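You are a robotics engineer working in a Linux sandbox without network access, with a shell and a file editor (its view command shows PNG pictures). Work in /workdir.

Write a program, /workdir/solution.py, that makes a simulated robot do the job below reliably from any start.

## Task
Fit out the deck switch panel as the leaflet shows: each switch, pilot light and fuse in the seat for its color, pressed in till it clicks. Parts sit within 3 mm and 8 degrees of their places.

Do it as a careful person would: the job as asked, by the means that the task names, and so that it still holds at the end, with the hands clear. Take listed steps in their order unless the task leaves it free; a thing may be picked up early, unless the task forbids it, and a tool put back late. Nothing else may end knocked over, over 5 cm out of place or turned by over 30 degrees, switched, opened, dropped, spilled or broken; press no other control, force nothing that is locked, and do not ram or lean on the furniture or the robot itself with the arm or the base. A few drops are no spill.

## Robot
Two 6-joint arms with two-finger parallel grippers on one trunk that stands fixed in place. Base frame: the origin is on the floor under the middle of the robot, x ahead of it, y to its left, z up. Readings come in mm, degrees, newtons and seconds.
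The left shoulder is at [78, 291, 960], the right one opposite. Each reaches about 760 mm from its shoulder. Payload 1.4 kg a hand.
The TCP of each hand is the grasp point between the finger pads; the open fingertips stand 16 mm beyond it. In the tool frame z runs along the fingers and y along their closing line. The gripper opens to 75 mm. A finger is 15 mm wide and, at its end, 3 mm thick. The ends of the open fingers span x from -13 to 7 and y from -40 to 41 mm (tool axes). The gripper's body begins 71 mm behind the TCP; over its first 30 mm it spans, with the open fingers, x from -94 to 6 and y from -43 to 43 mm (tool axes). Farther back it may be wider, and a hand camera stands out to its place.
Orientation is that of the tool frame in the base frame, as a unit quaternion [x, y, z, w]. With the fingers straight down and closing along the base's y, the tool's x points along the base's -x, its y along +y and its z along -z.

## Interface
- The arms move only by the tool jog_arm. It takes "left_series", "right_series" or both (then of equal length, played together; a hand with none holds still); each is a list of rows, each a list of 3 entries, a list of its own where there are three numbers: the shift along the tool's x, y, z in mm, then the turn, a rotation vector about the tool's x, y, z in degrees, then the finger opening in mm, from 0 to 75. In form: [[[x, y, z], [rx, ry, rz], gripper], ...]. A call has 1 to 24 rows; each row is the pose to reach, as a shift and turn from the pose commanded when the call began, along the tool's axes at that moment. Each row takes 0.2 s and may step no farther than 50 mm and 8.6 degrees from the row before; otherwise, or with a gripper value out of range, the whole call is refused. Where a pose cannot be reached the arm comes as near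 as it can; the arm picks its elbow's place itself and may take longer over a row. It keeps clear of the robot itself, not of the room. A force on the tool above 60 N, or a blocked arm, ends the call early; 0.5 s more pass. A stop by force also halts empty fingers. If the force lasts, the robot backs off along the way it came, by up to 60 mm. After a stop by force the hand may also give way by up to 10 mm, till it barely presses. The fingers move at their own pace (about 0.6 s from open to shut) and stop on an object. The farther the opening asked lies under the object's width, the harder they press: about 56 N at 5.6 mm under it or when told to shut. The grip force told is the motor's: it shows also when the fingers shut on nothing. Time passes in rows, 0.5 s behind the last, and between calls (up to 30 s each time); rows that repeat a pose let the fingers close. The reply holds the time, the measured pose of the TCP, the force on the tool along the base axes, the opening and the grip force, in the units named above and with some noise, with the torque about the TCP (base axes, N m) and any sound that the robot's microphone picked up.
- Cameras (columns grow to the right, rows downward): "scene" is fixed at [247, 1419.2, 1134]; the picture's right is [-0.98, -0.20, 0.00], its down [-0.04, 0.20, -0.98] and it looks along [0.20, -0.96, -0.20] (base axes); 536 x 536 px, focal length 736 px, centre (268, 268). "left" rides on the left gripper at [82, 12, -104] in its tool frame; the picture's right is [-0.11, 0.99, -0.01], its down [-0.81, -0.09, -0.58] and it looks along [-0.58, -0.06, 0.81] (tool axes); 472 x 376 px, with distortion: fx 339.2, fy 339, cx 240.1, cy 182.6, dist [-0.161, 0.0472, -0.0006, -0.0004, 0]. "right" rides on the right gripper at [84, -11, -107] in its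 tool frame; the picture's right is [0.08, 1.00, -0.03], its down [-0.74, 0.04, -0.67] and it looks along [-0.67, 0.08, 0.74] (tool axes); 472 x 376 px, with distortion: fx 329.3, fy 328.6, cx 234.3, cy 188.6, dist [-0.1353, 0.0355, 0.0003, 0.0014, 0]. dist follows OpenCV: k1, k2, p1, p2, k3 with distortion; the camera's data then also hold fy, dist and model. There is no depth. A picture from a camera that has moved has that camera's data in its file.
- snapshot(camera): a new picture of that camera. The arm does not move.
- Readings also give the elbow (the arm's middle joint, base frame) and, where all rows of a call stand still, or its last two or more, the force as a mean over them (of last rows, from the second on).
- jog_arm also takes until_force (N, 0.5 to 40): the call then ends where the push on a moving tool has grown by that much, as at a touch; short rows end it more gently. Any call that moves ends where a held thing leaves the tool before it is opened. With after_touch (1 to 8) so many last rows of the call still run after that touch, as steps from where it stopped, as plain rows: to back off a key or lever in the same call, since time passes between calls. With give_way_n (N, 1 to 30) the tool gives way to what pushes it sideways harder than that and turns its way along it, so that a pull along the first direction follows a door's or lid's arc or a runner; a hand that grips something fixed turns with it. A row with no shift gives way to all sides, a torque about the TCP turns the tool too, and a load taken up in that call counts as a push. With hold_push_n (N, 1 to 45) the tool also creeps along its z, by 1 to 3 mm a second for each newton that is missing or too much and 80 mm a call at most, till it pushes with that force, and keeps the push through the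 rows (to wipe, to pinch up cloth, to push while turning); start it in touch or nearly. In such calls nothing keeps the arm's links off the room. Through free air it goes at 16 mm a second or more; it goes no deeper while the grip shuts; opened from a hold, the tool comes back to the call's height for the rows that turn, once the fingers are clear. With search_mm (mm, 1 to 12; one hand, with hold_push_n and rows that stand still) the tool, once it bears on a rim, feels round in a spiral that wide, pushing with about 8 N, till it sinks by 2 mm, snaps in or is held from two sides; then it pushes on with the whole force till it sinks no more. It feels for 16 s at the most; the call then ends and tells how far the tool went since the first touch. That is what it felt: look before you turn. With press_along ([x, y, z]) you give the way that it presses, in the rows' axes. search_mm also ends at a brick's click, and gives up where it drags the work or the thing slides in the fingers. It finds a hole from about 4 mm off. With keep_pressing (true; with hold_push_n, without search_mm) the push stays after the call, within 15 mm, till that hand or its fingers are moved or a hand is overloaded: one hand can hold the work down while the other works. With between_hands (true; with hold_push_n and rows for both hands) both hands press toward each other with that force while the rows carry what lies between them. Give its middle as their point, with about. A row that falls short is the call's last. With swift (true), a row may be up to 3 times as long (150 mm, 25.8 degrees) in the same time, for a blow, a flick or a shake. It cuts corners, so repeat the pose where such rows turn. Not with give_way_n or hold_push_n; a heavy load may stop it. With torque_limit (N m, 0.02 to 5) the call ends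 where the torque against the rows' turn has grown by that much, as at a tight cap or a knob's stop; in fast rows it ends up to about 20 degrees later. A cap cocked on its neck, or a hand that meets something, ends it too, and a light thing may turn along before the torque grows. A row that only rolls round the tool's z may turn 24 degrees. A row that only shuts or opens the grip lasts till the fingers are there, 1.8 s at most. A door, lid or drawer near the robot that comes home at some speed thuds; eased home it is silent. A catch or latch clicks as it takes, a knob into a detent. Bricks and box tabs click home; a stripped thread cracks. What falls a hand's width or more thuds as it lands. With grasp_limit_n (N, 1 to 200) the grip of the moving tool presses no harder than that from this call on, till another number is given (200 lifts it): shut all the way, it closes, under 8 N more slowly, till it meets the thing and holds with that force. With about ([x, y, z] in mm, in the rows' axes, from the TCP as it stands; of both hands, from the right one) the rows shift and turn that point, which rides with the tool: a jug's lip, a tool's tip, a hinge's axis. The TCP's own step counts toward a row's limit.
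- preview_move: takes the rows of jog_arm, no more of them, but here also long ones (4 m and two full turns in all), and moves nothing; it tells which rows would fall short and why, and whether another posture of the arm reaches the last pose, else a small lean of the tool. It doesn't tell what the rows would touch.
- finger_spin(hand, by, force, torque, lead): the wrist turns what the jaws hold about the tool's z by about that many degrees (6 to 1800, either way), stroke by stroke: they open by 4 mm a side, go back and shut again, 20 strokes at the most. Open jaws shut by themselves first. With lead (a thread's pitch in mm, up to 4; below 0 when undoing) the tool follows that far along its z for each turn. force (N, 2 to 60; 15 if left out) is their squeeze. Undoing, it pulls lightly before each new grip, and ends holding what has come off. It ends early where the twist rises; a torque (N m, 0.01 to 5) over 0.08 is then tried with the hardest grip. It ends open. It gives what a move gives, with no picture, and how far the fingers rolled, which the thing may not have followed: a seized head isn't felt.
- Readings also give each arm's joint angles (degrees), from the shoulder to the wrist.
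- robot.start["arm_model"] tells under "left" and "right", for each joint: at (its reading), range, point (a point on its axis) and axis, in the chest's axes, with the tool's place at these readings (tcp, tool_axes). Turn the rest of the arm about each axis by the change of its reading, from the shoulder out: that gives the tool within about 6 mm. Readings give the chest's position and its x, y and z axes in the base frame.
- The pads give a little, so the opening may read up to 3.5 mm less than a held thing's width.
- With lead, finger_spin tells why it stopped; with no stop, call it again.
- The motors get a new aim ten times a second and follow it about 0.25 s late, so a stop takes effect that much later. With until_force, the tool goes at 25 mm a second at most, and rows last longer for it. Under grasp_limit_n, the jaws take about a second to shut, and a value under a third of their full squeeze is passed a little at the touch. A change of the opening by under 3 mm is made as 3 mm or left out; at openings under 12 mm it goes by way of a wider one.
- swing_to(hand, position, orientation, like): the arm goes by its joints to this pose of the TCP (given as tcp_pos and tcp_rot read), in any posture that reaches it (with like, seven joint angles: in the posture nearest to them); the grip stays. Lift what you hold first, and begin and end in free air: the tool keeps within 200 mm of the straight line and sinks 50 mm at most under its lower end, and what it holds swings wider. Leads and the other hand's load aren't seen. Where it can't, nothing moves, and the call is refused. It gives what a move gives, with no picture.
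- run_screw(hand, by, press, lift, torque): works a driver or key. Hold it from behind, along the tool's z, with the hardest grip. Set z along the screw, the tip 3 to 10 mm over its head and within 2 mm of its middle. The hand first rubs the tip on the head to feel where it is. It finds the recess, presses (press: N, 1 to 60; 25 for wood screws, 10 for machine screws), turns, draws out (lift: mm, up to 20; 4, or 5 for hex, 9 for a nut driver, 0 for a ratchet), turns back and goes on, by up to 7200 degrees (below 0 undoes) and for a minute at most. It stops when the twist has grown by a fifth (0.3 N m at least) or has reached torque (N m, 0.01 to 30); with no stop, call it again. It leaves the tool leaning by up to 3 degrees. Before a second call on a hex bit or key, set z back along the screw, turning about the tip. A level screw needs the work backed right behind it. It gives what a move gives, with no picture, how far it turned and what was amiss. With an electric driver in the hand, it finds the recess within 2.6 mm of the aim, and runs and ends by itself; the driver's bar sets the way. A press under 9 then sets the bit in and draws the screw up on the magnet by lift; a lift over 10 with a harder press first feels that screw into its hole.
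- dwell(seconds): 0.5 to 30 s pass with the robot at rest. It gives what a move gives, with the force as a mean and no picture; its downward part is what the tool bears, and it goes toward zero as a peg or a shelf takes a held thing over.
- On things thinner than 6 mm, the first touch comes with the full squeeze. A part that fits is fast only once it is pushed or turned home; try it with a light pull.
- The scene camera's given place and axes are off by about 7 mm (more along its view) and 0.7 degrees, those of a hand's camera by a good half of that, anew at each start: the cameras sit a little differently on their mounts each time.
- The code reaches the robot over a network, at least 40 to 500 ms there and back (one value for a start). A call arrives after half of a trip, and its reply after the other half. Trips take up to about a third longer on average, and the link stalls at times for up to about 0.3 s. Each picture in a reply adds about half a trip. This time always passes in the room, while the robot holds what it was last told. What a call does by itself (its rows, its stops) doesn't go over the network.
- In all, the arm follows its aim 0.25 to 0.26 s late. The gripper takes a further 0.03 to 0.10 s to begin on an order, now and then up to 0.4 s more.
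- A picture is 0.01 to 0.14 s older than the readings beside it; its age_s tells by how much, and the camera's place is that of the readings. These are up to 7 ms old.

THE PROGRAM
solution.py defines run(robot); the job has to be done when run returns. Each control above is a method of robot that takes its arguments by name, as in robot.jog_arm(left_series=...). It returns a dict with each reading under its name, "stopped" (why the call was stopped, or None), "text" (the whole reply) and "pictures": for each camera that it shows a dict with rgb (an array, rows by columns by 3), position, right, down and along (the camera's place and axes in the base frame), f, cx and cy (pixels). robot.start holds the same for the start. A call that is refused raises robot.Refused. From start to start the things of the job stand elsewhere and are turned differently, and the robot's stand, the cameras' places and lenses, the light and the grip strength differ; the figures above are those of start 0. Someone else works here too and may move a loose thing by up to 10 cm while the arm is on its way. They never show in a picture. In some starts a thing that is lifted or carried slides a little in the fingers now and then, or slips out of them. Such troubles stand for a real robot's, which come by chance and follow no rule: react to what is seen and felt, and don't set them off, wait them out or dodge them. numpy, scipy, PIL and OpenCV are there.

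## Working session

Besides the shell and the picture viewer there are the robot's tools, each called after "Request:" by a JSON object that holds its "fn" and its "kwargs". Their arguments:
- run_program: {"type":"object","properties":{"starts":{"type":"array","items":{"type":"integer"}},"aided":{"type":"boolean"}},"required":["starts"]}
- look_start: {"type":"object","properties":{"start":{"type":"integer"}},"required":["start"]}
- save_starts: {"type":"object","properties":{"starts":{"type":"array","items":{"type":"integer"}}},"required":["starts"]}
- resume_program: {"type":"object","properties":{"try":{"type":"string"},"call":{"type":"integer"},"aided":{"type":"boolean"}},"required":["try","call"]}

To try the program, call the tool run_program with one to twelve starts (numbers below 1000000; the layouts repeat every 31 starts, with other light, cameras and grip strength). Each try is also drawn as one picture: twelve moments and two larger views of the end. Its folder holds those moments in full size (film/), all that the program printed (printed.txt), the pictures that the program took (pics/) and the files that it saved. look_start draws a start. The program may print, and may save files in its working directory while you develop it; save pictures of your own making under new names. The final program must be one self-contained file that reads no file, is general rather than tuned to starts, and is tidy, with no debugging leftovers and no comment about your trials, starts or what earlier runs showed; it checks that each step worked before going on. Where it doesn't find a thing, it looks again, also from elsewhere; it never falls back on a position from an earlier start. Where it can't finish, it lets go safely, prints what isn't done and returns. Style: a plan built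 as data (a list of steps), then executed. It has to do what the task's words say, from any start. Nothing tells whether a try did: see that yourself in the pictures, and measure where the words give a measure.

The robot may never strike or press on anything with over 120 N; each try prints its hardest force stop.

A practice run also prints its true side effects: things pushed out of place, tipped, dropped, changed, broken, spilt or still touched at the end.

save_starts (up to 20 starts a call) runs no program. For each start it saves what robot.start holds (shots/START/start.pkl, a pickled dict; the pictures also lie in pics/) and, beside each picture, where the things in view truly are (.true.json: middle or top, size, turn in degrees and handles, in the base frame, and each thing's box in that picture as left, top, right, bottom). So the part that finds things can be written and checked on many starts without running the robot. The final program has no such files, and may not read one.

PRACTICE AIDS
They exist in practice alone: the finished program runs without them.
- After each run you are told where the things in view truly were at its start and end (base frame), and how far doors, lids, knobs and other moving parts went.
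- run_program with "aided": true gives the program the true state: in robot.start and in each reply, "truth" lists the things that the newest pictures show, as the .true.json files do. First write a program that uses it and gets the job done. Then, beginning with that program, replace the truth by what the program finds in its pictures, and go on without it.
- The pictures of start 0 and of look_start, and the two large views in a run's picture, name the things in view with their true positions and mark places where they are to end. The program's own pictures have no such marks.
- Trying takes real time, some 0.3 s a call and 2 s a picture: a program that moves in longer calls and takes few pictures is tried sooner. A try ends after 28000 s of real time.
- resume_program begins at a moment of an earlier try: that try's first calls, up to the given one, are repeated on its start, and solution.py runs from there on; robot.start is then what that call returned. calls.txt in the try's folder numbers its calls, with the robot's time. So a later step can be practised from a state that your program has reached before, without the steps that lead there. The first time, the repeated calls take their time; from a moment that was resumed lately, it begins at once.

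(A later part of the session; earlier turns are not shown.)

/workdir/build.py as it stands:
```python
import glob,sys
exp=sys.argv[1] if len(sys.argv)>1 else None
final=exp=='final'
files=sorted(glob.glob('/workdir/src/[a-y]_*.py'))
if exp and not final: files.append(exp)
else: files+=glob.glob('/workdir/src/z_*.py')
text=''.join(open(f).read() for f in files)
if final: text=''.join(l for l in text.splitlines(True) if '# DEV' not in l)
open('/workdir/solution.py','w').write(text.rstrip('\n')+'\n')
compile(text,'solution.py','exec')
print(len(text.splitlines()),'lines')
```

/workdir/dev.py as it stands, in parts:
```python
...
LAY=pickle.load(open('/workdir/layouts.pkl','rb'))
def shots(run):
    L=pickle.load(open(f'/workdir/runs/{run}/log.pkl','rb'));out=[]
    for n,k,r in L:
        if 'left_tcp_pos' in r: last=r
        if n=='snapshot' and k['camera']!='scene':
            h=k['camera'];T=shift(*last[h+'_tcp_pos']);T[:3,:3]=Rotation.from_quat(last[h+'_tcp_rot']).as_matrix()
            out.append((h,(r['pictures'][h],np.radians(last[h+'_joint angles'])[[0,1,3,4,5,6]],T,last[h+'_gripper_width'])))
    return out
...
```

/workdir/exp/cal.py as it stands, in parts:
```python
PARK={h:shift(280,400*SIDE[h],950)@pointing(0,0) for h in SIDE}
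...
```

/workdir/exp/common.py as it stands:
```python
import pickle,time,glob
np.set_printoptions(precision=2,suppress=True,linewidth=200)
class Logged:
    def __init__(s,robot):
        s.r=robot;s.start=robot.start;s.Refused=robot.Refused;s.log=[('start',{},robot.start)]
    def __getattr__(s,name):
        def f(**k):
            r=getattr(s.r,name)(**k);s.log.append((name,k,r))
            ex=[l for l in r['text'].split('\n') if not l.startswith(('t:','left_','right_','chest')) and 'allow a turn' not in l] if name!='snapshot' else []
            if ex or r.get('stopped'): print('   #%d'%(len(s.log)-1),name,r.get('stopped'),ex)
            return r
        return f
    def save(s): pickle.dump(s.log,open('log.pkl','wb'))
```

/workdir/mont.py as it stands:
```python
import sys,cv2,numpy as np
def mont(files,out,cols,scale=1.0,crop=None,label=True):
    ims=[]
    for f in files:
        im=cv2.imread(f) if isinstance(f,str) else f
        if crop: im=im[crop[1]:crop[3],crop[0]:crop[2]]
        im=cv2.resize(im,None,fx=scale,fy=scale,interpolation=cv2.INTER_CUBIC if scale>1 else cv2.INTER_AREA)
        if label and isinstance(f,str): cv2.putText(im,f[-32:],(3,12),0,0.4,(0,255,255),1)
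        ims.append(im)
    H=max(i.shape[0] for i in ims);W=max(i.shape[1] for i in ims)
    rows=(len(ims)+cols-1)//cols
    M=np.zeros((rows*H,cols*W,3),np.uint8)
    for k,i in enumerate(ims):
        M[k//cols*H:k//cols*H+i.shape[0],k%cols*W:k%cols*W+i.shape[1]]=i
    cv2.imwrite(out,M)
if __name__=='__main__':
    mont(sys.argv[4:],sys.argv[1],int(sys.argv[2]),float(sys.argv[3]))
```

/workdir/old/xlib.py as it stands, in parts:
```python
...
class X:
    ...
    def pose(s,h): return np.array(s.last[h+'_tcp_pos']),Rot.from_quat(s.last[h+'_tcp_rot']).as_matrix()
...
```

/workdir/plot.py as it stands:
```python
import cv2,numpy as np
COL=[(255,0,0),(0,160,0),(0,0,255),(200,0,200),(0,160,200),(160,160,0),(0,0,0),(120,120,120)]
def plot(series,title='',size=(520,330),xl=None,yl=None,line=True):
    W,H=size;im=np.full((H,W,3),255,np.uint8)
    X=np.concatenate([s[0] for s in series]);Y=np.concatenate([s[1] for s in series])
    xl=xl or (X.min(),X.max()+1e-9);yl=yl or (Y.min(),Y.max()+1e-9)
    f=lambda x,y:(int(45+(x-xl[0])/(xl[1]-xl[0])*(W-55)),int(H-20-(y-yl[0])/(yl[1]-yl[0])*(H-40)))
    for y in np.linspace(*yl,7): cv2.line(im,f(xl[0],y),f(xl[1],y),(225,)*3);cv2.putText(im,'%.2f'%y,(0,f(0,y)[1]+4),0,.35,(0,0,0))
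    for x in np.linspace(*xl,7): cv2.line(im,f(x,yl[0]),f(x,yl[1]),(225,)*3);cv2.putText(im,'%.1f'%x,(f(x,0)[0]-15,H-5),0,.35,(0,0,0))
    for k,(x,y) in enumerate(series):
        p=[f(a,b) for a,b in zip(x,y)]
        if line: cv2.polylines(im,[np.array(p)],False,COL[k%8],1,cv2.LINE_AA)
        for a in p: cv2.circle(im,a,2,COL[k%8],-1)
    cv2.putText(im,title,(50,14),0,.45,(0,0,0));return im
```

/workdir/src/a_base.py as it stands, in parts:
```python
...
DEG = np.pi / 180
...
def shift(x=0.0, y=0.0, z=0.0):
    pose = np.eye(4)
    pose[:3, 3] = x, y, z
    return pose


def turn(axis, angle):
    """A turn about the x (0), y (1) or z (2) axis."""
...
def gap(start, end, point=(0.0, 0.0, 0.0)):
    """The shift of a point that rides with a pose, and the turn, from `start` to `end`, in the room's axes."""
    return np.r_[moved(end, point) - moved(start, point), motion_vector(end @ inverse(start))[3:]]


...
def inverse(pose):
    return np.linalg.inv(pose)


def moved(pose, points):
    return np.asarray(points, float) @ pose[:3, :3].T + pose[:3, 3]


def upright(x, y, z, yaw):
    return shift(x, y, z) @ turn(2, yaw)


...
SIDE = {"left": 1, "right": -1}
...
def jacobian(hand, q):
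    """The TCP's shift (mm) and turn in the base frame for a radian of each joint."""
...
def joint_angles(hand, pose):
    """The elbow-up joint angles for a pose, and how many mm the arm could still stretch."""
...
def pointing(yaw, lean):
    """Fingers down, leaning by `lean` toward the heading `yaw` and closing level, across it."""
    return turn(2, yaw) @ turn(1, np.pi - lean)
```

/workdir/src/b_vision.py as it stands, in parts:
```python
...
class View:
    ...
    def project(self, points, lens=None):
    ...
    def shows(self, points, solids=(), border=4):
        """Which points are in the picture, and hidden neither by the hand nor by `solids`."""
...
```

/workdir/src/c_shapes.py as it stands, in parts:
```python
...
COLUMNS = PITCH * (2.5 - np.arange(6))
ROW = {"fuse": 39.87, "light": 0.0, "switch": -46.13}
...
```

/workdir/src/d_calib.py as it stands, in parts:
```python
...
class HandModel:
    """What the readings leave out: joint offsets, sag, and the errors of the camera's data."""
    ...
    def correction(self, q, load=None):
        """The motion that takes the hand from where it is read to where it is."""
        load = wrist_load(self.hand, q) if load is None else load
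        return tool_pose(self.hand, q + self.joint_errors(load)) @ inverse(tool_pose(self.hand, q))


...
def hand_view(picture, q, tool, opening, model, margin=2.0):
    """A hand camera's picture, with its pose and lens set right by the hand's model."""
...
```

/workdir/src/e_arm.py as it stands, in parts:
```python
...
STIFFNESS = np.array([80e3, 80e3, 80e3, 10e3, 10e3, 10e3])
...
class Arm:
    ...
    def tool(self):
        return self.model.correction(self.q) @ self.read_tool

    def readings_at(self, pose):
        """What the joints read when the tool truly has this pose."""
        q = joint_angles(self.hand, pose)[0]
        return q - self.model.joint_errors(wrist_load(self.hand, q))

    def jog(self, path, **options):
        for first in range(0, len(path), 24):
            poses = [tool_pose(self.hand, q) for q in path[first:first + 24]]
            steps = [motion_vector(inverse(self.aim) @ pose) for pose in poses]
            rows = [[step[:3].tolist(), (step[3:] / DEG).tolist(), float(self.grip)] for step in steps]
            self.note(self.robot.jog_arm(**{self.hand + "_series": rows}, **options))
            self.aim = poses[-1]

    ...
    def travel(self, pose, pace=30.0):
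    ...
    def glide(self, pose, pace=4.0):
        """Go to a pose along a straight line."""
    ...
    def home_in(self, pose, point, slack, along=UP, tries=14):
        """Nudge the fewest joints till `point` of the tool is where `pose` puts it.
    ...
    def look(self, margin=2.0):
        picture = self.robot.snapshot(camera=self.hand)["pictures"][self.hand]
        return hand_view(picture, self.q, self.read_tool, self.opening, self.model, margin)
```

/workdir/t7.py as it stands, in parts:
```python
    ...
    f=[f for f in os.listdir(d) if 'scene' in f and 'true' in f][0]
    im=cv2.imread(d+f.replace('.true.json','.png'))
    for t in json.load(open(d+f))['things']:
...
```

View /workdir/v/a.png

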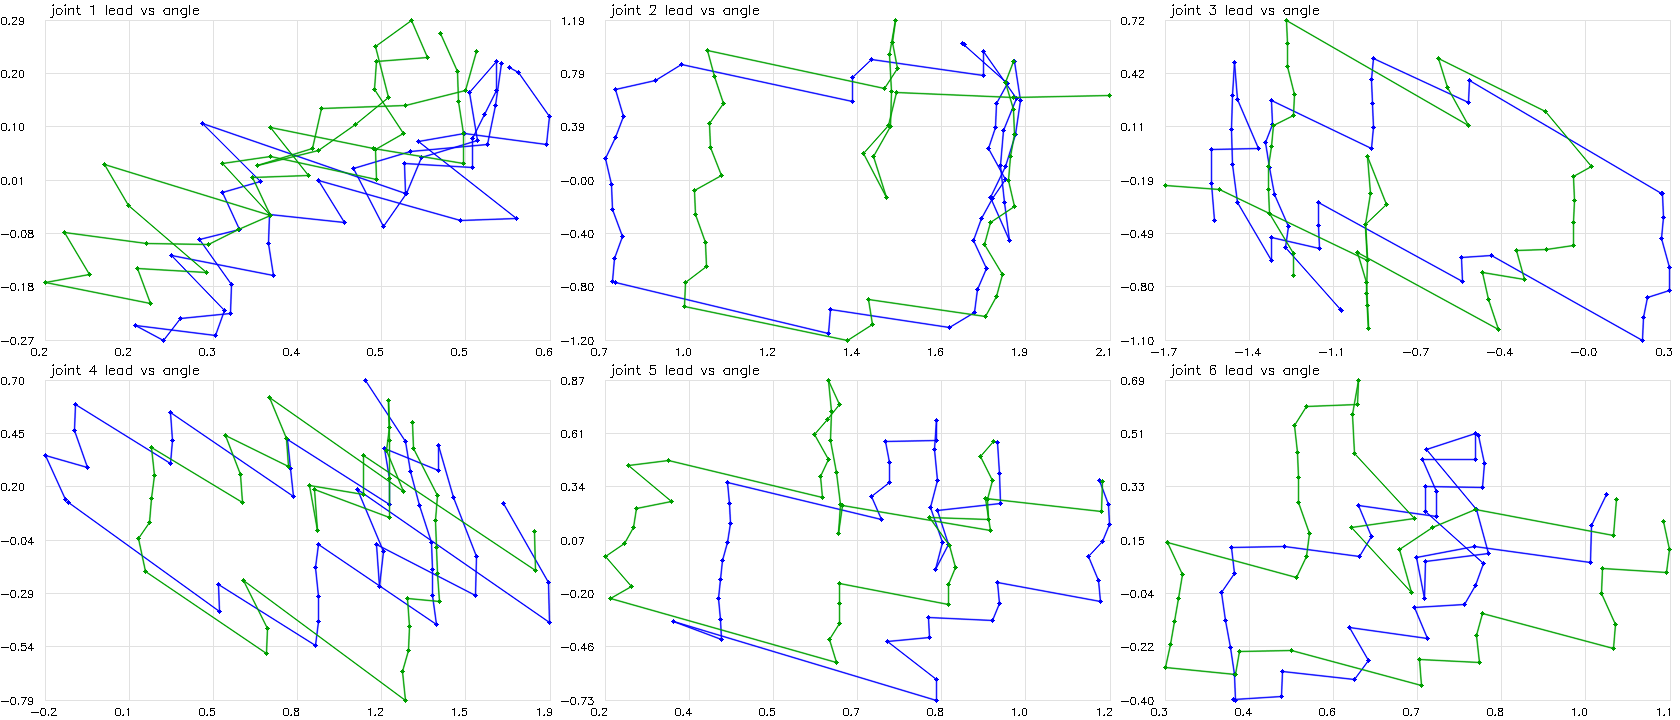

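```bash
cd /workdir && cat > exp/ins.py <<'E'
FOOT={'switch':-18.,'light':-14.,'fuse':-12.7}
WIDTH={'switch':25,'light':17,'fuse':29}
LOW={'switch':3.5,'light':3.,'fuse':5.}
def grasp(kind,lean,sc):
    R=pointing(0,lean*DEG);low=min(moved(R,[[5,0,16],[-6,0,16]])[:,2])
    return shift(-moved(R,[-1.5,0,10])[0],0,LOW[kind]*sc-low)@R
def load(robot,run):
    panel,st,truth=pickle.load(open(f'/workdir/runs/{run}/state.pkl','rb'))
    arms={h:Arm(robot,h) for h in SIDE}
    for h,a in arms.items(): a.model=HandModel(h,st[h][0]);a.aim=st[h][1]
    return arms,panel,truth
def aimq(a): return joint_angles(a.hand,a.aim)[0]
def setgrip(a,g,n=5,**k): a.grip=g;a.jog([aimq(a)]*n,**k)
def tell(a,G,S,tag):
    g=gap(S,a.tool@inverse(G));print(tag,g[:3],g[3:]/DEG,'F',a.force,'w',a.opening,a.reply[a.hand+'_finger_force'],'#',len(a.robot.log)-1)
def pick(a,kind,X,G,sc):
    T=X@G;a.grip=WIDTH[kind]*sc+14
    a.travel(shift(z=80)@T);a.travel(shift(z=25)@T);a.look();a.glide(shift(z=1)@T);a.home_in(T,np.array([0,0,10.]),(.8,.8,1.5));tell(a,G,X,'at part');a.look()
    setgrip(a,0);tell(a,G,X,'shut');a.look();G2=inverse(X)@a.tool;G2=shift(G2[0,3],0,G2[2,3])@pointing(0,np.arctan2(G2[0,2],-G2[2,2]))
    a.glide(shift(z=25)@T);tell(a,G,X,'lifted');a.look();a.travel(shift(z=85)@T);a.look();return G2
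def hover(a,kind,S,G,sc,off=(0,0)):
    T=shift(*off)@S@G;d=-FOOT[kind]*sc
    a.travel(shift(z=d+25)@T);a.look();a.glide(shift(z=d+5)@T);a.home_in(shift(z=d+3)@T,moved(inverse(G),[0,0,-d]),(.5,1.2,1.5));tell(a,G,S,'hover');a.look()
def push(a,pose,F):
    q=a.readings_at(pose[0]);J=jacobian(a.hand,q);r=pose[0][:3,:3]@pose[1];f=np.array([0,0,-F])
    g=q+J.T@np.r_[f,np.cross(r,f)]/STIFFNESS;s=aimq(a)
    a.jog(list(np.linspace(s,g,max(3,int(np.abs(g-s).max()/DEG/1.5)))[1:])+[g,g])
E
cat exp/common.py exp/cal.py exp/ins.py > exp/3.py; cat >> exp/3.py <<'E'
def run(robot):
    robot=Logged(robot)
    try:
        arms,panel,truth=load(robot,'008_start5');sc=panel[4];P=upright(*panel[:4])
        for h,kind,X,lean,col in(('left','switch',upright(497,363,744.5+18*sc,-25*DEG),15,2),('right','light',upright(432,-238,749+14*sc,10*DEG),25,5),('right','fuse',upright(530,-264,750+12.7*sc,30*DEG),33,5)):
            a=arms[h];G=pick(a,kind,X,grasp(kind,lean,sc),sc)
            S=P@shift(ROW[kind]*sc,COLUMNS[col]*sc,4.9*sc*(kind=='fuse'))@turn(2,25*DEG*(kind=='light'))
            hover(a,kind,S,G,sc);d=-FOOT[kind]*sc
            for z in (d-4,d-8,2):
                a.glide(shift(z=z)@S@G,2);tell(a,G,S,'down %.0f'%z)
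            a.look()
            for F in (4,8,12,16,20,25,30,36,42):
                z=(a.tool@inverse(G))[2,3]-S[2,3]
                push(a,(shift(z=z)@S@G,inverse(G)[:3,3]),F);tell(a,G,S,'push %d'%F)
                if 'click' in a.reply['text'] or a.reply['stopped']: break
            print(a.reply['text'],list(a.reply))
            a.look()
            if a.reply['stopped']: a.aim=a.read_tool
            push(a,(a.tool,inverse(G)[:3,3]),0);tell(a,G,S,'relax');setgrip(a,WIDTH[kind]*sc+10);a.glide(shift(z=45)@a.tool,8);a.look()
            a.travel(shift(460,60*SIDE[h],880)@pointing(0,10*DEG));a.look();print([t for t in robot.log[-1][2]['truth'] if t['centre'][2]>770]);a.travel(PARK[h])
    finally:
        robot.save()
E
python build.py exp/3.py
```

```text
749 lines
```

Request:
{"fn": "resume_program", "kwargs": {"try": "008_start5", "call": 207, "aided": true}}

```text
start 5: the program ran to its end; ended at 553 s after 169 calls; force stops 0; side effects: none; picture: runs/010_start5/film.png
truly, at the start (base frame, mm): rocker switch middle [335.0, 312.0, 760.0], turned 57.0 degrees; pilot light middle [423.0, -326.0, 762.0], turned -153.0 degrees; fuse middle [539.0, -176.0, 766.0], turned -60.0 degrees; rocker switch middle [353.0, 151.0, 760.0], turned 80.0 degrees; pilot light middle [387.0, -264.0, 762.0], turned 177.0 degrees; fuse middle [611.0, -299.0, 766.0], turned 120.0 degrees; rocker switch middle [497.0, 363.0, 760.0], turned -115.0 degrees; pilot light middle [432.0, -238.0, 762.0], turned 0.0 degrees; fuse middle [530.0, -264.0, 766.0], turned -60.0 degrees; rocker switch middle [584.0, 391.0, 760.0], turned -68.0 degrees; pilot light middle [504.0, -361.0, 762.0], turned -34.0 degrees; fuse middle [566.0, -325.0, 766.0],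 turned 120.0 degrees; pilot light middle [468.0, -299.0, 762.0], turned -17.0 degrees; fuse middle [494.0, -202.0, 766.0], turned 120.0 degrees; rocker switch middle [596.0, 468.0, 760.0], turned -117.0 degrees; pilot light middle [458.0, -387.0, 762.0], turned -22.0 degrees
truly, at the end (base frame, mm): rocker switch middle [335.0, 312.0, 760.0], turned 57.0 degrees; pilot light middle [425.0, -330.0, 762.0], turned -153.0 degrees; fuse middle [541.0, -179.0, 766.0], turned -60.0 degrees; rocker switch middle [353.0, 151.0, 760.0], turned 80.0 degrees; pilot light middle [389.0, -268.0, 762.0], turned 177.0 degrees; fuse middle [613.0, -302.0, 766.0], turned 120.0 degrees; rocker switch middle [505.0, 79.0, 796.0], turned -88.0 degrees; pilot light middle [436.0, -242.0, 762.0], turned 2.0 degrees; fuse middle [532.0, -267.0, 766.0], turned -60.0 degrees; rocker switch middle [584.0, 391.0, 760.0], turned -68.0 degrees; pilot light middle [507.0, -365.0, 762.0], turned -33.0 degrees; fuse middle [568.0, -328.0, 766.0], turned 120.0 degrees; rocker switch middle [606.0, 305.0, 760.0], turned -95.0 degrees; pilot light middle [471.0, -303.0, 762.0], turned -16.0 degrees; fuse middle [496.0, -205.0, 766.0], turned 120.0 degrees; rocker switch middle [596.0, 468.0, 760.0], turned -117.0 degrees
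.1] w 0.0 34.4 # 158
   #159 jog_arm None ['stops so far: 1']
push 30 [-19.09  -6.29 -22.67] [-1.53  3.63  0.65] F [ 0.3 -0.6 35.2] w 0.0 34.4 # 159
   #160 jog_arm stopped in row 4 (right hand): the arm was blocked (hand on something outside); the commanded pose is now the measured one ['stops so far: 2', 'stopped in row 4 (right hand): the arm was blocked (hand on something outside); the commanded pose is now the measured one']
push 36 [-8.63 -2.96 -8.99] [-0.42  0.48  0.37] F [-3.3 -3.3  1.8] w 0.0 33.9 # 160
t: 537.8
left_tcp_pos: [292.5, 392.7, 950.5]
left_tcp_rot: [0.015, 0.999, -0.007, 0.029]
left_contact_force: [0.5, -0.4, 0.2]
left_mean force: [-0.06, -0.31, -0.1]
left_moment: [0.02, -0.02, 0.0]
left_gripper_width: 33.8
left_finger_force: 0.1
left_joint angles: [-19.3, 1.9, 0.0, 108.9, 66.3, 88.2, -21.0]
left_elbow: [86.9, 309.0, 1224.0]
right_tcp_pos: [568.9, -57.9, 801.9]
right_tcp_rot: [-0.008, 0.969, -0.019, 0.246]
right_contact_force: [-3.3, -3.3, 1.8]
right_mean force: [0.43, 0.35, 43.2]
right_moment: [0.0, -0.08, 0.0]
right_gripper_width: 0.0
right_finger_force: 33.9
right_joint angles: [28.0, 61.4, 0.0, 53.9, 39.9, 104.7, 23.8]
right_elbow: [282.1, -182.0, 1086.2]
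right joints allow a turn about the tool's z of: [90.0, -140.0]
chest position: [-0.1, 0.1, 960.1]
chest axes: [[1.0, -0.0001, 0.0], [0.0001, 1.0, 0.0], [0.0, 0.0, 1.0]]
stops so far: 2
stopped in row 4 (right hand): the arm was blocked (hand on something outside); the commanded pose is now the measured one ['stopped', 'text', 't', 'left_tcp_pos', 'left_tcp_rot', 'left_contact_force', 'left_mean force', 'left_moment', 'left_gripper_width', 'left_finger_force', 'left_joint angles', 'left_elbow', 'right_tcp_pos', 'right_tcp_rot', 'right_contact_force', 'right_mean force', 'right_moment', 'right_gripper_width', 'right_finger_force', 'right_joint angles', 'right_elbow', "right joints allow a turn about the tool's z of", 'chest position', 'chest axes', 'stops so far', 'stopped in row 4 (right hand)', 'truth', 'pictures']
   #162 jog_arm None ['stops so far: 2']
relax [-8.85 -3.01 -8.06] [-0.36  0.59  0.32] F [-4.  -1.8  1.1] w 0.0 33.8 # 162
   #163 jog_arm None ['stops so far: 2']
   #164 jog_arm None ['stops so far: 2']
   #166 jog_arm None ['stops so far: 2']
[{'name': 'rocker switch', 'centre': [505.0, 79.0, 796.0], 'size': [24.0, 35.0, 31.0], 'yaw': -88.0, 'tilt': 35, 'foot_top_z': [773.0, 819.0]}]
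   #168 jog_arm None ['stops so far: 2']
   #169 jog_arm None ['stops so far: 2']
```

```bash
cd /workdir && grep -v '^left_\|^right_\|^chest' runs/010*/printed.txt | cut -c1-420
```

```text
at part [-0.07 -0.17  0.71] [ 0.33 -0.11  0.05] F [-1.5  0.7  1.7] w 38.1 0.1 # 9
shut [ 0.29 -0.29  0.76] [ 0.16 -0.22  0.06] F [-0.6  0.2  0.5] w 17.6 51.4 # 11
lifted [-0.27  0.07 26.03] [-0.27 -0.21  0.03] F [-0.4 -0.6 -0.7] w 17.6 50.7 # 13
hover [-0.1   0.04 19.98] [-0.22  0.21  0.04] F [ 0.9 -0.6 -1. ] w 17.6 51.0 # 24
down 13 [-0.61 -0.79 18.36] [-0.04 -0.08 -0.13] F [2.1 0.1 6.7] w 17.6 51.3 # 26
down 9 [ 0.31  0.86 17.89] [-0.1  -0.07 -0.08] F [ 1.  -0.6  7.9] w 17.4 51.2 # 27
down 2 [-0.53 -0.8  17.47] [-0.07 -0.17 -0.2 ] F [0.3 0.2 8.5] w 17.4 51.7 # 28
push 4 [-0.86 -0.4  17.96] [-0.1  -0.05 -0.18] F [-0.1  0.4  4.4] w 17.4 51.1 # 30
push 8 [-1.04 -0.14 16.84] [-0.01  0.13 -0.16] F [-0.4  0.9  5.6] w 17.4 50.9 # 31
push 12 [-1.3   0.47 15.69] [ 0.11  0.41 -0.09] F [ 1.8 -0.3 10.5] w 17.4 50.9 # 32
push 16 [-1.9   0.02 14.64] [ 0.14  0.53 -0.17] F [ 2.  -0.3 13.5] w 17.4 51.2 # 33
push 20 [-1.17  1.3  12.28] [ 0.26  0.37 -0.32] F [ 2.7 -0.1 19.3] w 17.4 50.6 # 34
push 25 [-2.41  1.74  8.5 ] [ 0.58  0.5  -0.48] F [ 2.8  0.8 22.2] w 17.9 51.5 # 35
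push 30 [-3.92  2.64  2.72] [ 0.76  0.95 -0.46] F [ 3.5 -1.8 28.5] w 17.9 51.0 # 36
push 36 [  9.56   2.6  -16.8 ] [ 0.87 -1.68 -0.07] F [ 4.6 -2.1 26.7] w 17.8 51.0 # 37
push 42 [  8.99   2.65 -19.79] [ 1.02 -1.8  -0.14] F [ 2.  -1.8 39.2] w 17.8 50.9 # 38
t: 384.4
left joints allow a turn about the tool's z of: [150.0, -90.0]
relax [18.31  1.05 -2.75] [ 0.4  -4.12  0.16] F [-2.5  1.2  4. ] w 17.8 50.6 # 40
[{'name': 'rocker switch', 'centre': [505.0, 79.0, 796.0], 'size': [24.0, 35.0, 31.0], 'yaw': -88.0, 'tilt': 35, 'foot_top_z': [773.0, 819.0]}]
at part [ 0.08 -0.5   1.51] [ 0.06  0.14 -0.11] F [-1.9 -0.8  5.7] w 30.6 0.0 # 65
shut [0.47 4.95 2.27] [1.39 0.06 0.28] F [-2.9 -0.5  6.1] w 0.0 39.8 # 67
lifted [ 1.8   0.78 27.15] [-0.08 -0.25  0.07] F [ 1.4  0.  -1.5] w 0.0 39.6 # 69
hover [-0.    0.05 16.82] [ 0.2   0.25 -0.24] F [ 0.  -0.6  0.3] w 0.0 38.9 # 82
down 9 [0.08 0.17 9.76] [-0.11  0.12  0.05] F [-0.4  0.7  1.3] w 0.0 39.1 # 84
down 5 [ 0.22 -0.77  5.31] [ 0.02 -0.07 -0.05] F [ 0.9  0.3 -0.4] w 0.0 39.5 # 85
down 2 [0.47 0.99 3.27] [ 0.15 -0.27  0.03] F [-0.3  0.6 -0.8] w 0.0 39.7 # 86
push 4 [-5.66 -3.11 -6.47] [-0.78  1.46  0.01] F [-1.5 -1.4  0.9] w 0.0 39.1 # 88
push 8 [-6.47 -3.6  -7.6 ] [-0.85  1.57  0.  ] F [-0.2 -0.1 10.3] w 0.0 39.0 # 89
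push 12 [-6.82 -4.24 -8.29] [-0.9   1.68 -0.03] F [ 0.5  0.6 13.2] w 0.0 39.1 # 90
push 16 [-7.64 -4.01 -8.94] [-0.92  1.84  0.06] F [-1.1 -1.1 17.1] w 0.0 39.0 # 91
push 20 [ -9.68  -4.63 -10.99] [-1.01  1.89  0.11] F [-0.2 -0.4 21.6] w 0.0 39.6 # 92
push 25 [-12.15  -6.55 -14.15] [-1.29  2.52  0.11] F [-0.9 -1.5 28. ] w 0.0 39.4 # 93
push 30 [-14.6   -7.08 -18.67] [-1.54  3.07  0.11] F [ 0.  -0.3 30.8] w 0.0 38.9 # 94
push 36 [-16.12  -6.68 -19.91] [-1.67  3.29  0.22] F [-1.9 -2.  36.1] w 0.0 39.0 # 95
   #96 jog_arm stopped in row 4 (right hand): the arm was blocked (hand on something outside); the commanded pose is now the measured one ['stops so far: 1', 'stopped in row 4 (right hand): the arm was blocked (hand on something outside); the commanded pose is now the measured one']
push 42 [-6.1  -2.63 -7.4 ] [-0.31  0.76  0.09] F [-1.4 -1.7  4.9] w 0.0 39.5 # 96
t: 458.3
right joints allow a turn about the tool's z of: [120.0, -120.0]
stops so far: 1
stopped in row 4 (right hand): the arm was blocked (hand on something outside); the commanded pose is now the measured one ['stopped', 'text', 't', 'left_tcp_pos', 'left_tcp_rot', 'left_contact_force', 'left_mean force', 'left_moment', 'left_gripper_width', 'left_finger_force', 'left_joint angles', 'left_elbow', 'right_tcp_pos', 'right_tcp_rot', 'right_contact_force', 'right_mean force', 'right_moment', 'right_grippe
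   #98 jog_arm None ['stops so far: 1']
relax [-5.84 -2.89 -6.73] [-0.29  0.74  0.06] F [-2.8 -1.6  3. ] w 0.0 39.5 # 98
   #99 jog_arm None ['stops so far: 1']
   #100 jog_arm None ['stops so far: 1']
   #102 jog_arm None ['stops so far: 1']
[{'name': 'rocker switch', 'centre': [505.0, 79.0, 796.0], 'size': [24.0, 35.0, 31.0], 'yaw': -88.0, 'tilt': 35, 'foot_top_z': [773.0, 819.0]}]
   #104 jog_arm None ['stops so far: 1']
   #105 jog_arm None ['stops so far: 1']
   #106 jog_arm None ['stops so far: 1']
   #107 jog_arm None ['stops so far: 1']
   #109 jog_arm None ['stops so far: 1']
   #110 jog_arm None ['stops so far: 1']
   #111 jog_arm None ['stops so far: 1']
   #112 jog_arm None ['stops so far: 1']
   #113 jog_arm None ['stops so far: 1']
   #114 jog_arm None ['stops so far: 1']
   #115 jog_arm None ['stops so far: 1']
   #116 jog_arm None ['stops so far: 1']
   #117 jog_arm None ['stops so far: 1']
   #118 jog_arm None ['stops so far: 1']
   #119 jog_arm None ['stops so far: 1']
   #120 jog_arm None ['stops so far: 1']
   #121 jog_arm None ['stops so far: 1']
   #122 jog_arm None ['stops so far: 1']
   #123 jog_arm None ['stops so far: 1']
at part [-8.91 -3.65 -3.04] [-1.39  3.02  0.33] F [-0.4 -0.5  0.3] w 41.9 0.0 # 123
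   #125 jog_arm None ['stops so far: 1']
shut [-8.97 -3.82 -3.03] [-1.36  2.99  0.39] F [-1.  -0.8  0.3] w 0.0 34.0 # 125
   #127 jog_arm None ['stops so far: 1']
lifted [-15.67  -5.42  14.32] [-1.22  3.94 -0.06] F [ 0.2  0.5 -0.8] w 0.0 34.4 # 127
   #129 jog_arm None ['stops so far: 1']
   #131 jog_arm None ['stops so far: 1']
   #133 jog_arm None ['stops so far: 1']
   #134 jog_arm None ['stops so far: 1']
   #135 jog_arm None ['stops so far: 1']
   #136 jog_arm None ['stops so far: 1']
   #137 jog_arm None ['stops so far: 1']
   #138 jog_arm None ['stops so far: 1']
   #139 jog_arm None ['stops so far: 1']
   #140 jog_arm None ['stops so far: 1']
   #141 jog_arm None ['stops so far: 1']
   #142 jog_arm None ['stops so far: 1']
   #143 jog_arm None ['stops so far: 1']
   #144 jog_arm None ['stops so far: 1']
   #145 jog_arm None ['stops so far: 1']
   #146 jog_arm None ['stops so far: 1']
   #147 jog_arm None ['stops so far: 1']
hover [-4.44 -2.11 10.12] [-1.47  2.03  0.61] F [-2.5 -1.  -0.4] w 0.0 34.2 # 147
   #149 jog_arm None ['stops so far: 1']
down 8 [-6.27 -4.45 -2.07] [-1.21  2.23 -0.02] F [ 2.2  1.2 -0.5] w 0.0 34.2 # 149
   #150 jog_arm None ['stops so far: 1']
down 4 [-8.64 -2.36 -5.51] [-1.35  2.32  0.23] F [-0.1 -0.5 -0.1] w 0.0 34.6 # 150
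   #151 jog_arm None ['stops so far: 1']
down 2 [-7.66 -3.99 -7.81] [-1.13  2.31  0.1 ] F [ 1.   0.4 -0.4] w 0.0 33.9 # 151
   #153 jog_arm None ['stops so far: 1']
push 4 [-9.09 -3.28 -9.05] [-1.02  2.11  0.2 ] F [-0.5  0.3  9.8] w 0.0 34.7 # 153
   #154 jog_arm None ['stops so far: 1']
push 8 [-10.1   -2.99 -10.46] [-0.86  2.08  0.38] F [-2.9 -1.5 13.3] w 0.0 34.5 # 154
   #155 jog_arm None ['stops so far: 1']
push 12 [-10.87  -2.94 -11.16] [-0.85  2.21  0.46] F [-0.2  0.  17.6] w 0.0 34.3 # 155
   #156 jog_arm None ['stops so far: 1']
push 16 [-13.06  -4.28 -13.17] [-1.01  2.52  0.5 ] F [-0.8  0.3 21.3] w 0.0 34.5 # 156
   #157 jog_arm None ['stops so far: 1']
push 20 [-15.09  -5.26 -15.23] [-1.19  2.83  0.53] F [-0.6 -1.1 24.3] w 0.0 33.9 # 157
   #158 jog_arm None ['stops so far: 1']
push 25 [-18.36  -5.49 -21.34] [-1.49  3.55  0.68] F [ 0.3 -0.8 30.1] w 0.0 34.4 # 158
   #159 jog_arm None ['stops so far: 1']
push 30 [-19.09  -6.29 -22.67] [-1.53  3.63  0.65] F [ 0.3 -0.6 35.2] w 0.0 34.4 # 159
   #160 jog_arm stopped in row 4 (right hand): the arm was blocked (hand on something outside); the commanded pose is now the measured one ['stops so far: 2', 'stopped in row 4 (right hand): the arm was blocked (hand on something outside); the commanded pose is now the measured one']
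push 36 [-8.63 -2.96 -8.99] [-0.42  0.48  0.37] F [-3.3 -3.3  1.8] w 0.0 33.9 # 160
t: 537.8
right joints allow a turn about the tool's z of: [90.0, -140.0]
stops so far: 2
stopped in row 4 (right hand): the arm was blocked (hand on something outside); the commanded pose is now the measured one ['stopped', 'text', 't', 'left_tcp_pos', 'left_tcp_rot', 'left_contact_force', 'left_mean force', 'left_moment', 'left_gripper_width', 'left_finger_force', 'left_joint angles', 'left_elbow', 'right_tcp_pos', 'right_tcp_rot', 'right_contact_force', 'right_mean force', 'right_moment', 'right_grippe
   #162 jog_arm None ['stops so far: 2']
relax [-8.85 -3.01 -8.06] [-0.36  0.59  0.32] F [-4.  -1.8  1.1] w 0.0 33.8 # 162
   #163 jog_arm None ['stops so far: 2']
   #164 jog_arm None ['stops so far: 2']
   #166 jog_arm None ['stops so far: 2']
[{'name': 'rocker switch', 'centre': [505.0, 79.0, 796.0], 'size': [24.0, 35.0, 31.0], 'yaw': -88.0, 'tilt': 35, 'foot_top_z': [773.0, 819.0]}]
   #168 jog_arm None ['stops so far: 2']
   #169 jog_arm None ['stops so far: 2']
```

```bash
cd /workdir && cat > pics.py <<'E'
import sys,glob,cv2,numpy as np
from mont import mont
run=glob.glob(f'/workdir/runs/{sys.argv[1]}*')[0];lo,hi=int(sys.argv[2]),int(sys.argv[3]);cols=int(sys.argv[4]) if len(sys.argv)>4 else 4;k=float(sys.argv[5]) if len(sys.argv)>5 else 1
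ims=[]
for f in sorted(glob.glob(run+'/pics/*.png'),key=lambda f:int(f.split('/')[-1].split('_')[0])):
    n=f.split('/')[-1];i=int(n.split('_')[0])
    if lo<=i<=hi:
        im=cv2.imread(f)
        if 'scene' not in n: im=im[::-1,::-1].copy()
        if len(sys.argv)>6: im=im[110:330,120:360].copy()
        im=cv2.resize(im,None,fx=k,fy=k,interpolation=cv2.INTER_CUBIC if k>1 else cv2.INTER_AREA)
        cv2.putText(im,n[:-4],(3,14),0,.5,(0,255,255),1);ims.append(im)
mont(ims,'/workdir/v/a.png',cols);print(len(ims))
E
ls runs/010*/pics | grep png | tr '\n' ' '; python pics.py 010 1 1000 7 0.55
```

```text
245_left.png 252_left.png 254_left.png 256_left.png 258_left.png 260_left.png 268_left.png 272_left.png 283_left.png 287_left.png 289_left.png 295_right.png 312_right.png 314_right.png 316_right.png 318_right.png 320_right.png 329_right.png 334_right.png 344_right.png 348_right.png 350_right.png 356_right.png 372_right.png 375_right.png 377_right.png 379_right.png 381_right.png 397_right.png 402_right.png 411_right.png 415_right.png 417_right.png 33
```

View /workdir/v/a.png

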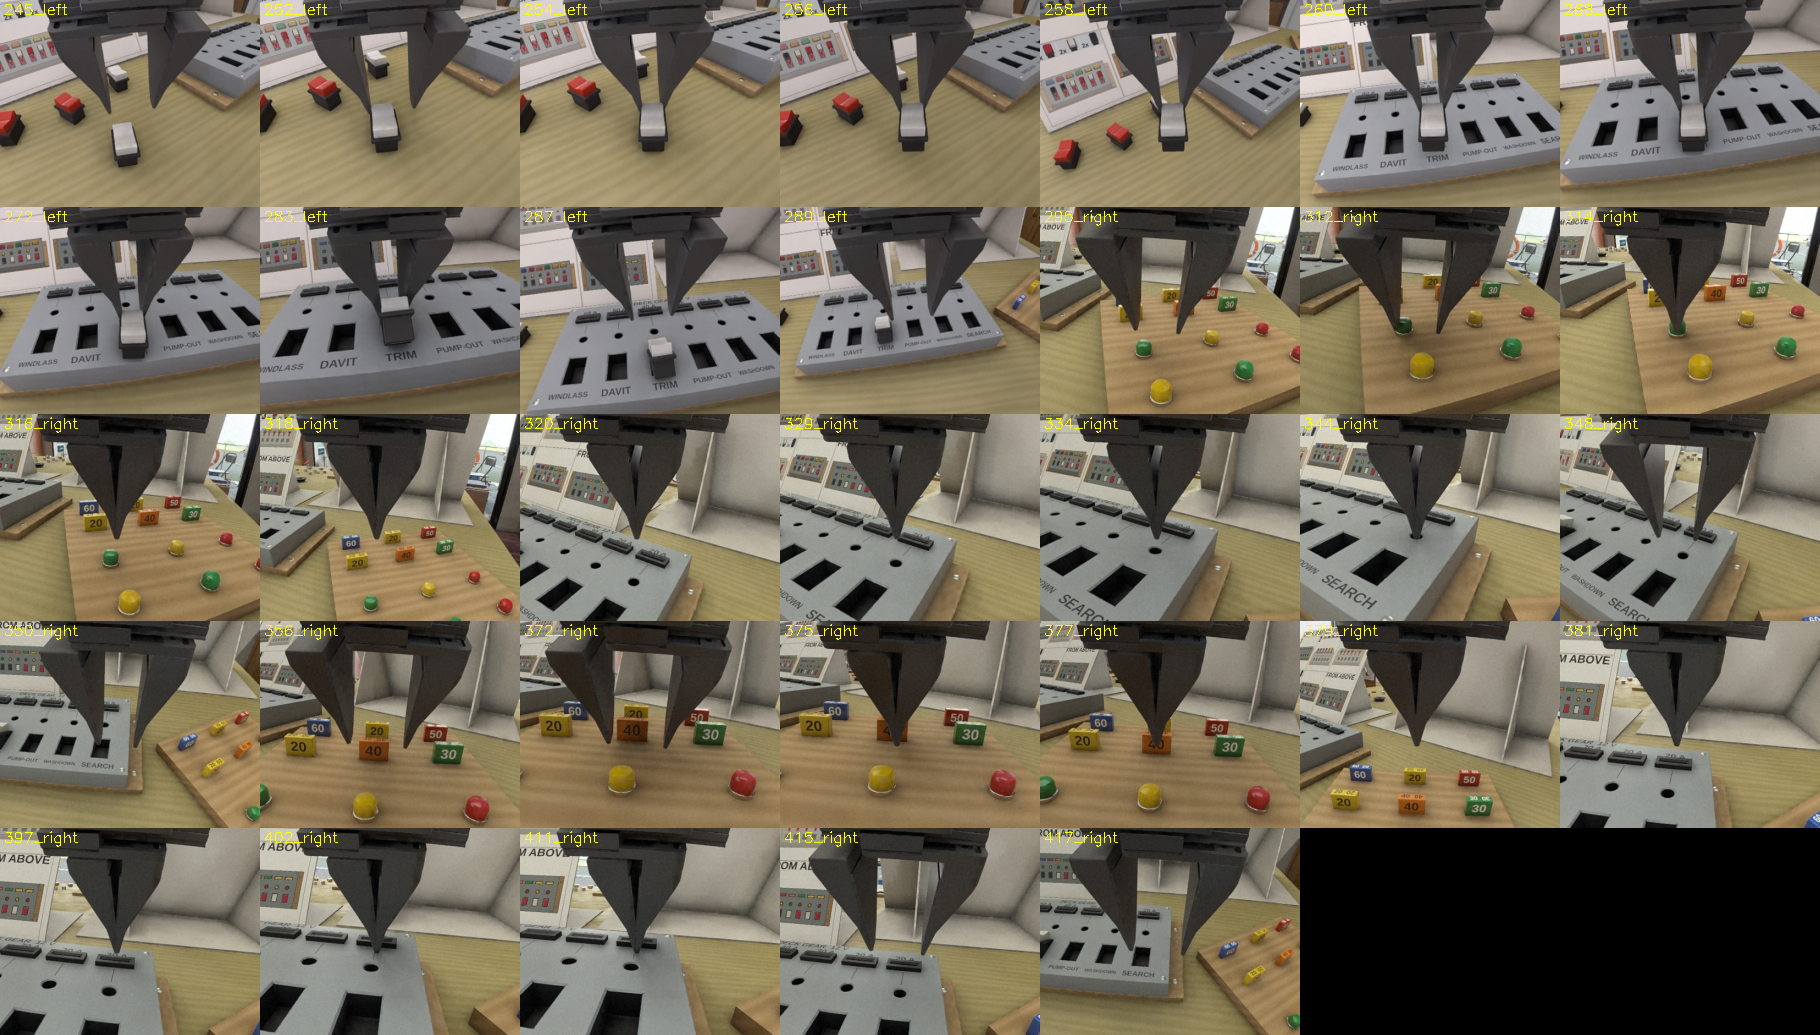

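```bash
cd /workdir && cat > t12.py <<'E'
exec(open('dev.py').read())
import os
R={}
for s in os.listdir('shots'):
    d=f'shots/{s}/pics/';sz={}
    for f in os.listdir(d):
        if 'true' in f:
            for t in json.load(open(d+f))['things']: sz.setdefault(t['name'],t)
    sc=.944*LAY[int(s)%31]['sc']
    for n in('rocker switch','pilot light','fuse'):
        R.setdefault(n,[]).append(np.r_[sz[n]['size'],np.array(sz[n]['foot_top_z'])-sz['rocker switch']['foot_top_z'][0]]/sc)
for n,r in R.items(): print(n,np.mean(r,0),np.std(r,0))
CAL=pickle.load(open('cal.pkl','rb'))
p,st,_=pickle.load(open('runs/008_start5/state.pkl','rb'));CAL['5b']=({h:st[h][0] for h in st},p)
for s,(v,p) in CAL.items():
    print(s,p)
    for h in v:
        m=HandModel(h,v[h]);a=v[h];o=''
        for P,l in(((300,300*SIDE[h],980),0),((450,300*SIDE[h],800),10),((550,60,810),35)):
            T=shift(*P)@pointing(0,l*DEG);q=joint_angles(h,T)[0];o+=str(gap(T,m.correction(q)@T)[:3].round(0))
        print('   ',(a[:10]/DEG).round(1),a[10:13].round(1),o)
E
python t12.py
```

```text
rocker switch [24.84 36.76 32.69  0.   32.79] [0.25 0.2  0.2  0.   0.41]
pilot light [16.83 16.83 27.93  4.67 32.49] [0.29 0.29 0.33 0.43 0.4 ]
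fuse [28.94  9.08 34.04  5.76 39.85] [0.33 0.31 0.36 0.42 0.44]
3 [562.11  66.65 784.52  -0.04   1.07]
    [-0.3 -0.1  0.7  0.1  0.5 -0.4  0.4  0.1  0.3  0.2] [-4.2 -2.1 -5.4] [-4.  3. -3.][-6.  4. -4.][-4.  7. -7.]
    [ 0.8 -0.1  0.4 -0.8  0.9 -1.5  0.4  0.1  0.1  0.1] [-1.4 -4.  -7.2] [ 2. -0. -2.][ 0.  2. -2.][-3.  4. -3.]
5 [549.37  70.81 785.13   0.02   0.96]
    [-1.2  0.5 -0.9  3.1  1.8 -0.2  0.5  0.1  0.3  0.2] [-1.4  1.5 -3.9] [-9. 10.  3.][-11.  14.  -2.][-3. 21. -8.]
    [ 1.  -0.7  0.8 -2.1 -1.4  0.2  0.9 -0.4 -0.   0.4] [-3.2 -1.2 -8.1] [ 6.  9. -3.][ 5. 11. -2.][-4. 16. -3.]
9 [579.21 102.9  771.06   0.08   1.01]
    [ 0.3  0.1  0.1 -3.3  0.   0.3  0.6 -0.   0.3  0.1] [-0.5 -3.2 -7.1] [14. -2. -4.][12. -2. -3.][ 8. -8. -1.]
    [-0.6  0.2  0.1 -2.3 -0.3 -3.5  0.5  0.3 -0.1  0.6] [ 0.4 -2.2  0.5] [ 9. -4. -4.][ 6. -6. -5.][ 8. -3. -6.]
14 [553.73 102.88 779.7    0.05   1.07]
    [ 0.1 -0.2  0.6 -2.  -1.2  0.5  0.5 -0.  -0.1 -0. ] [-0.5 -1.8 -2.9] [ 6. -4. -4.][ 4. -5. -3.][ 1. -6. -3.]
    [-0.2  0.4  0.4 -0.2  0.9 -3.5  0.3 -0.1 -0.3  0.1] [ 2.4  4.4 -3.9] [ 0. -6. -3.][-2. -7. -5.][ 1. -7. -8.]
5b [549.25  73.59 785.95   0.03   0.95]
    [-1.7  0.1 -0.3  2.8  1.7 -0.2  0.3  0.3  0.4  0.1] [-2.2  1.4 -1.2] [-11.  12.   2.][-13.  16.  -1.][-3. 25. -6.]
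    [ 1.2 -0.6  0.5 -2.2 -1.5  0.1  0.7  0.1  0.2 -0. ] [-3.   0.8 -5.2] [ 7. 10. -3.][ 6. 13. -1.][-5. 17. -2.]
```

```bash
cd /workdir && cat > t6.py <<'E'
exec(open('dev.py').read())
CAL=pickle.load(open('cal.pkl','rb'))
ims=[]
for key,zz,R in(('L',25,20),('F',29,28)):
  I=[]
  for s in (3,5,9,14):
    S=shots(f'006_start{s}');vals,panel=CAL[s];L=LAY[s];J=[]
    for a in [a for hh,a in S if hh=='right'][4:]:
        v=hand_view(*a,HandModel('right',vals['right']))
        for x,y in L[key]:
            p=moved(inverse(v.pose),[[x,y+(9 if s==5 else 0),L['zt']+zz]])
            if v.shows(p,border=40)[0] and np.linalg.norm(p)<200:
                u=v.project(p)[0];r=int(R*340/p[0,2])
                im=cv2.getRectSubPix(v.rgb[...,::-1].astype(np.uint8),(2*r,2*r),tuple(map(float,u)))
                J.append((p[0,2],cv2.resize(im,(300,300),interpolation=cv2.INTER_CUBIC)[::-1,::-1]))
    J.sort(key=lambda x:x[0]);ims+=[j[1] for j in J[:3 if key=='L' else 1+(s<6)]]
mont(ims,'v/a.png',6,1.0)
E
python t6.py
```

```text
(no output)
```

View /workdir/v/a.png

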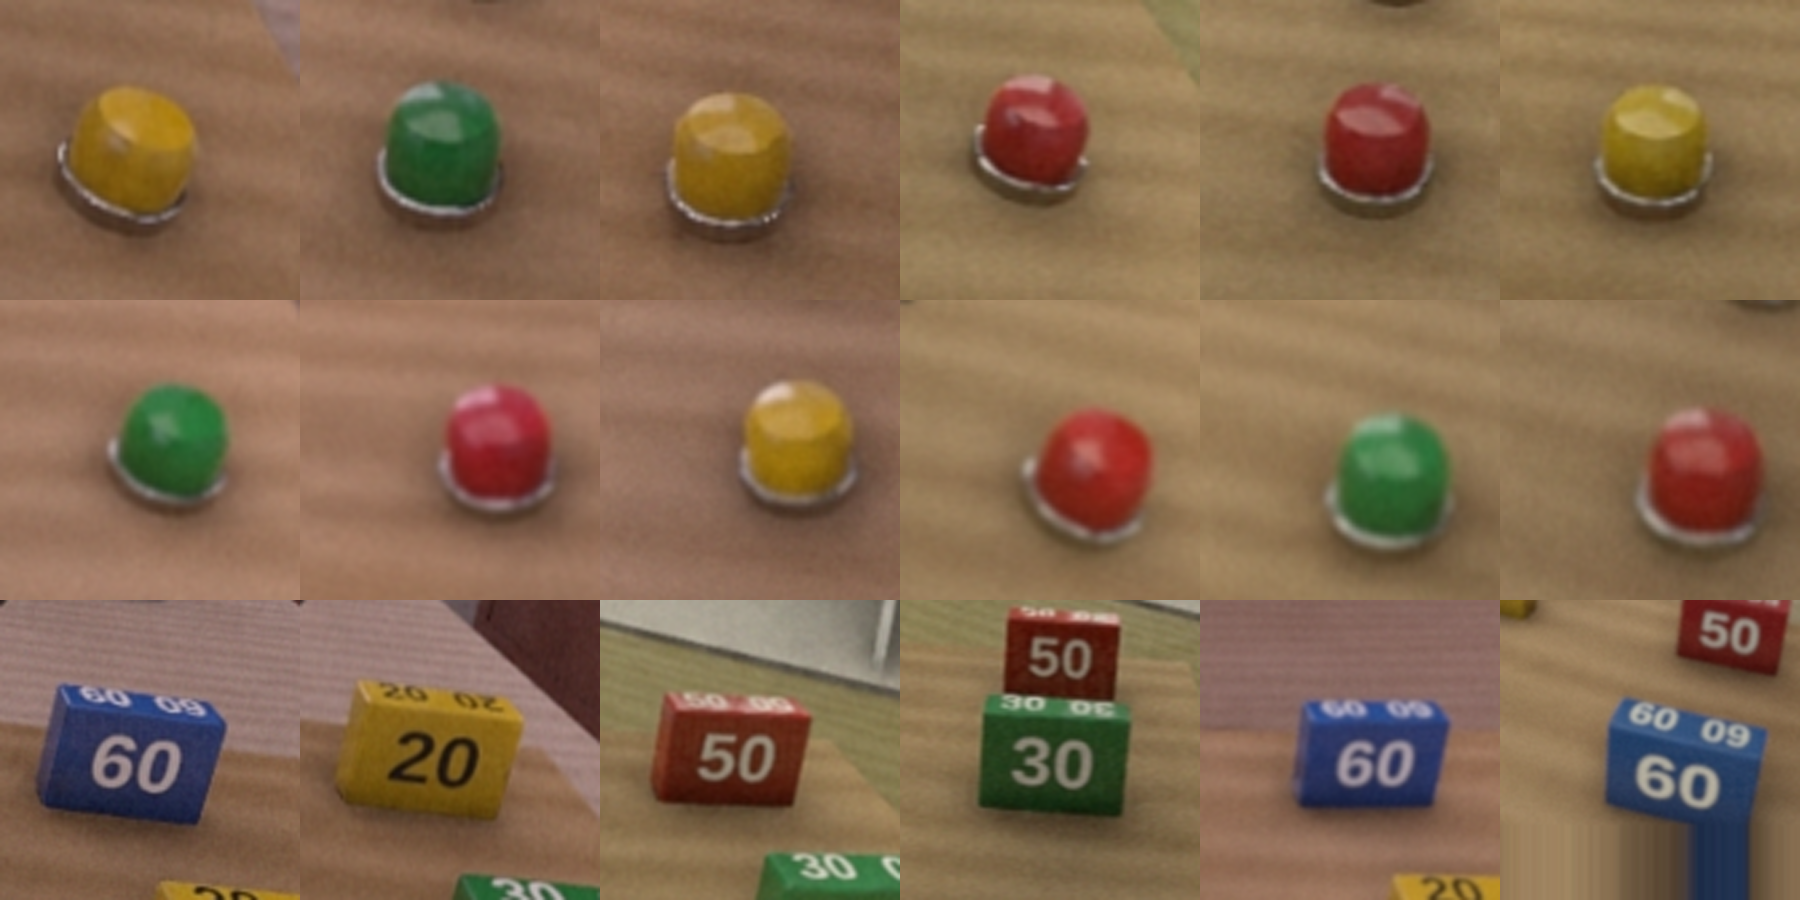

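```bash
cd /workdir && cat > t13.py <<'E'
exec(open('dev.py').read())
import os
from plot import plot
R={k:[] for k in('fuse','pilot light','tray','rocker','dark','table')};ims=[]
for s in sorted(os.listdir('shots'),key=int):
    d=f'shots/{s}/pics/'
    for f in sorted(os.listdir(d)):
        if 'true' in f and 'scene' not in f:
            im=cv2.imread(d+f.replace('.true.json','.png'));hsv=cv2.cvtColor(cv2.GaussianBlur(im.astype(np.float32),(0,0),.8),cv2.COLOR_BGR2HSV);hsv[...,0]=(hsv[...,0]+60)%360-60
            if 'right' in f: ims.append(im[::-1,::-1])
            for t in json.load(open(d+f))['things']:
                if 'box' not in t: continue
                b=t['box']
                if b[0]<6 or b[1]<6 or b[3]>175 or b[2]>465: continue
                p=hsv[b[1]:b[3]+1,b[0]:b[2]+1].reshape(-1,3);ring=np.median(np.r_[hsv[b[1]-5,b[0]:b[2]],hsv[b[1]:b[3],b[0]-5],hsv[b[1]:b[3],b[2]+5]],0)
                if t['name'] in R:
                    c=hsv[(3*b[1]+b[3])//4:(b[1]+3*b[3])//4+1,(3*b[0]+b[2])//4:(b[0]+3*b[2])//4+1].reshape(-1,3)
                    R[t['name']].append(np.median(c[c[:,1]>=np.median(c[:,1])],0));R['tray'].append(ring)
                elif t['name']=='rocker switch':
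                    R['table'].append(ring);R['dark'].append(p[p[:,2].argmin()]);R['rocker'].append(hsv[(b[1]+b[3])//2+3,(b[0]+b[2])//2])
R={k:np.array(v) for k,v in R.items()}
a=plot([(v[:,0],v[:,1]) for k,v in R.items() if k!='dark'],'hue/sat: blue fuse, green light, red tray, magenta rocker, ochre table',(1100,520),line=False,xl=(-60,300))
b=plot([(v[:,2],v[:,1]) for k,v in R.items() if k!='dark']+[(R['dark'][:,2],R['dark'][:,1])],'value/sat',(700,520),line=False)
mont(ims,'v/b.png',10,.38);m=cv2.imread('v/b.png');top=np.hstack([a,b]);cv2.imwrite('v/a.png',np.vstack([top,cv2.resize(m,(1800,m.shape[0]))]))
E
python t13.py
```

```text
(no output)
```

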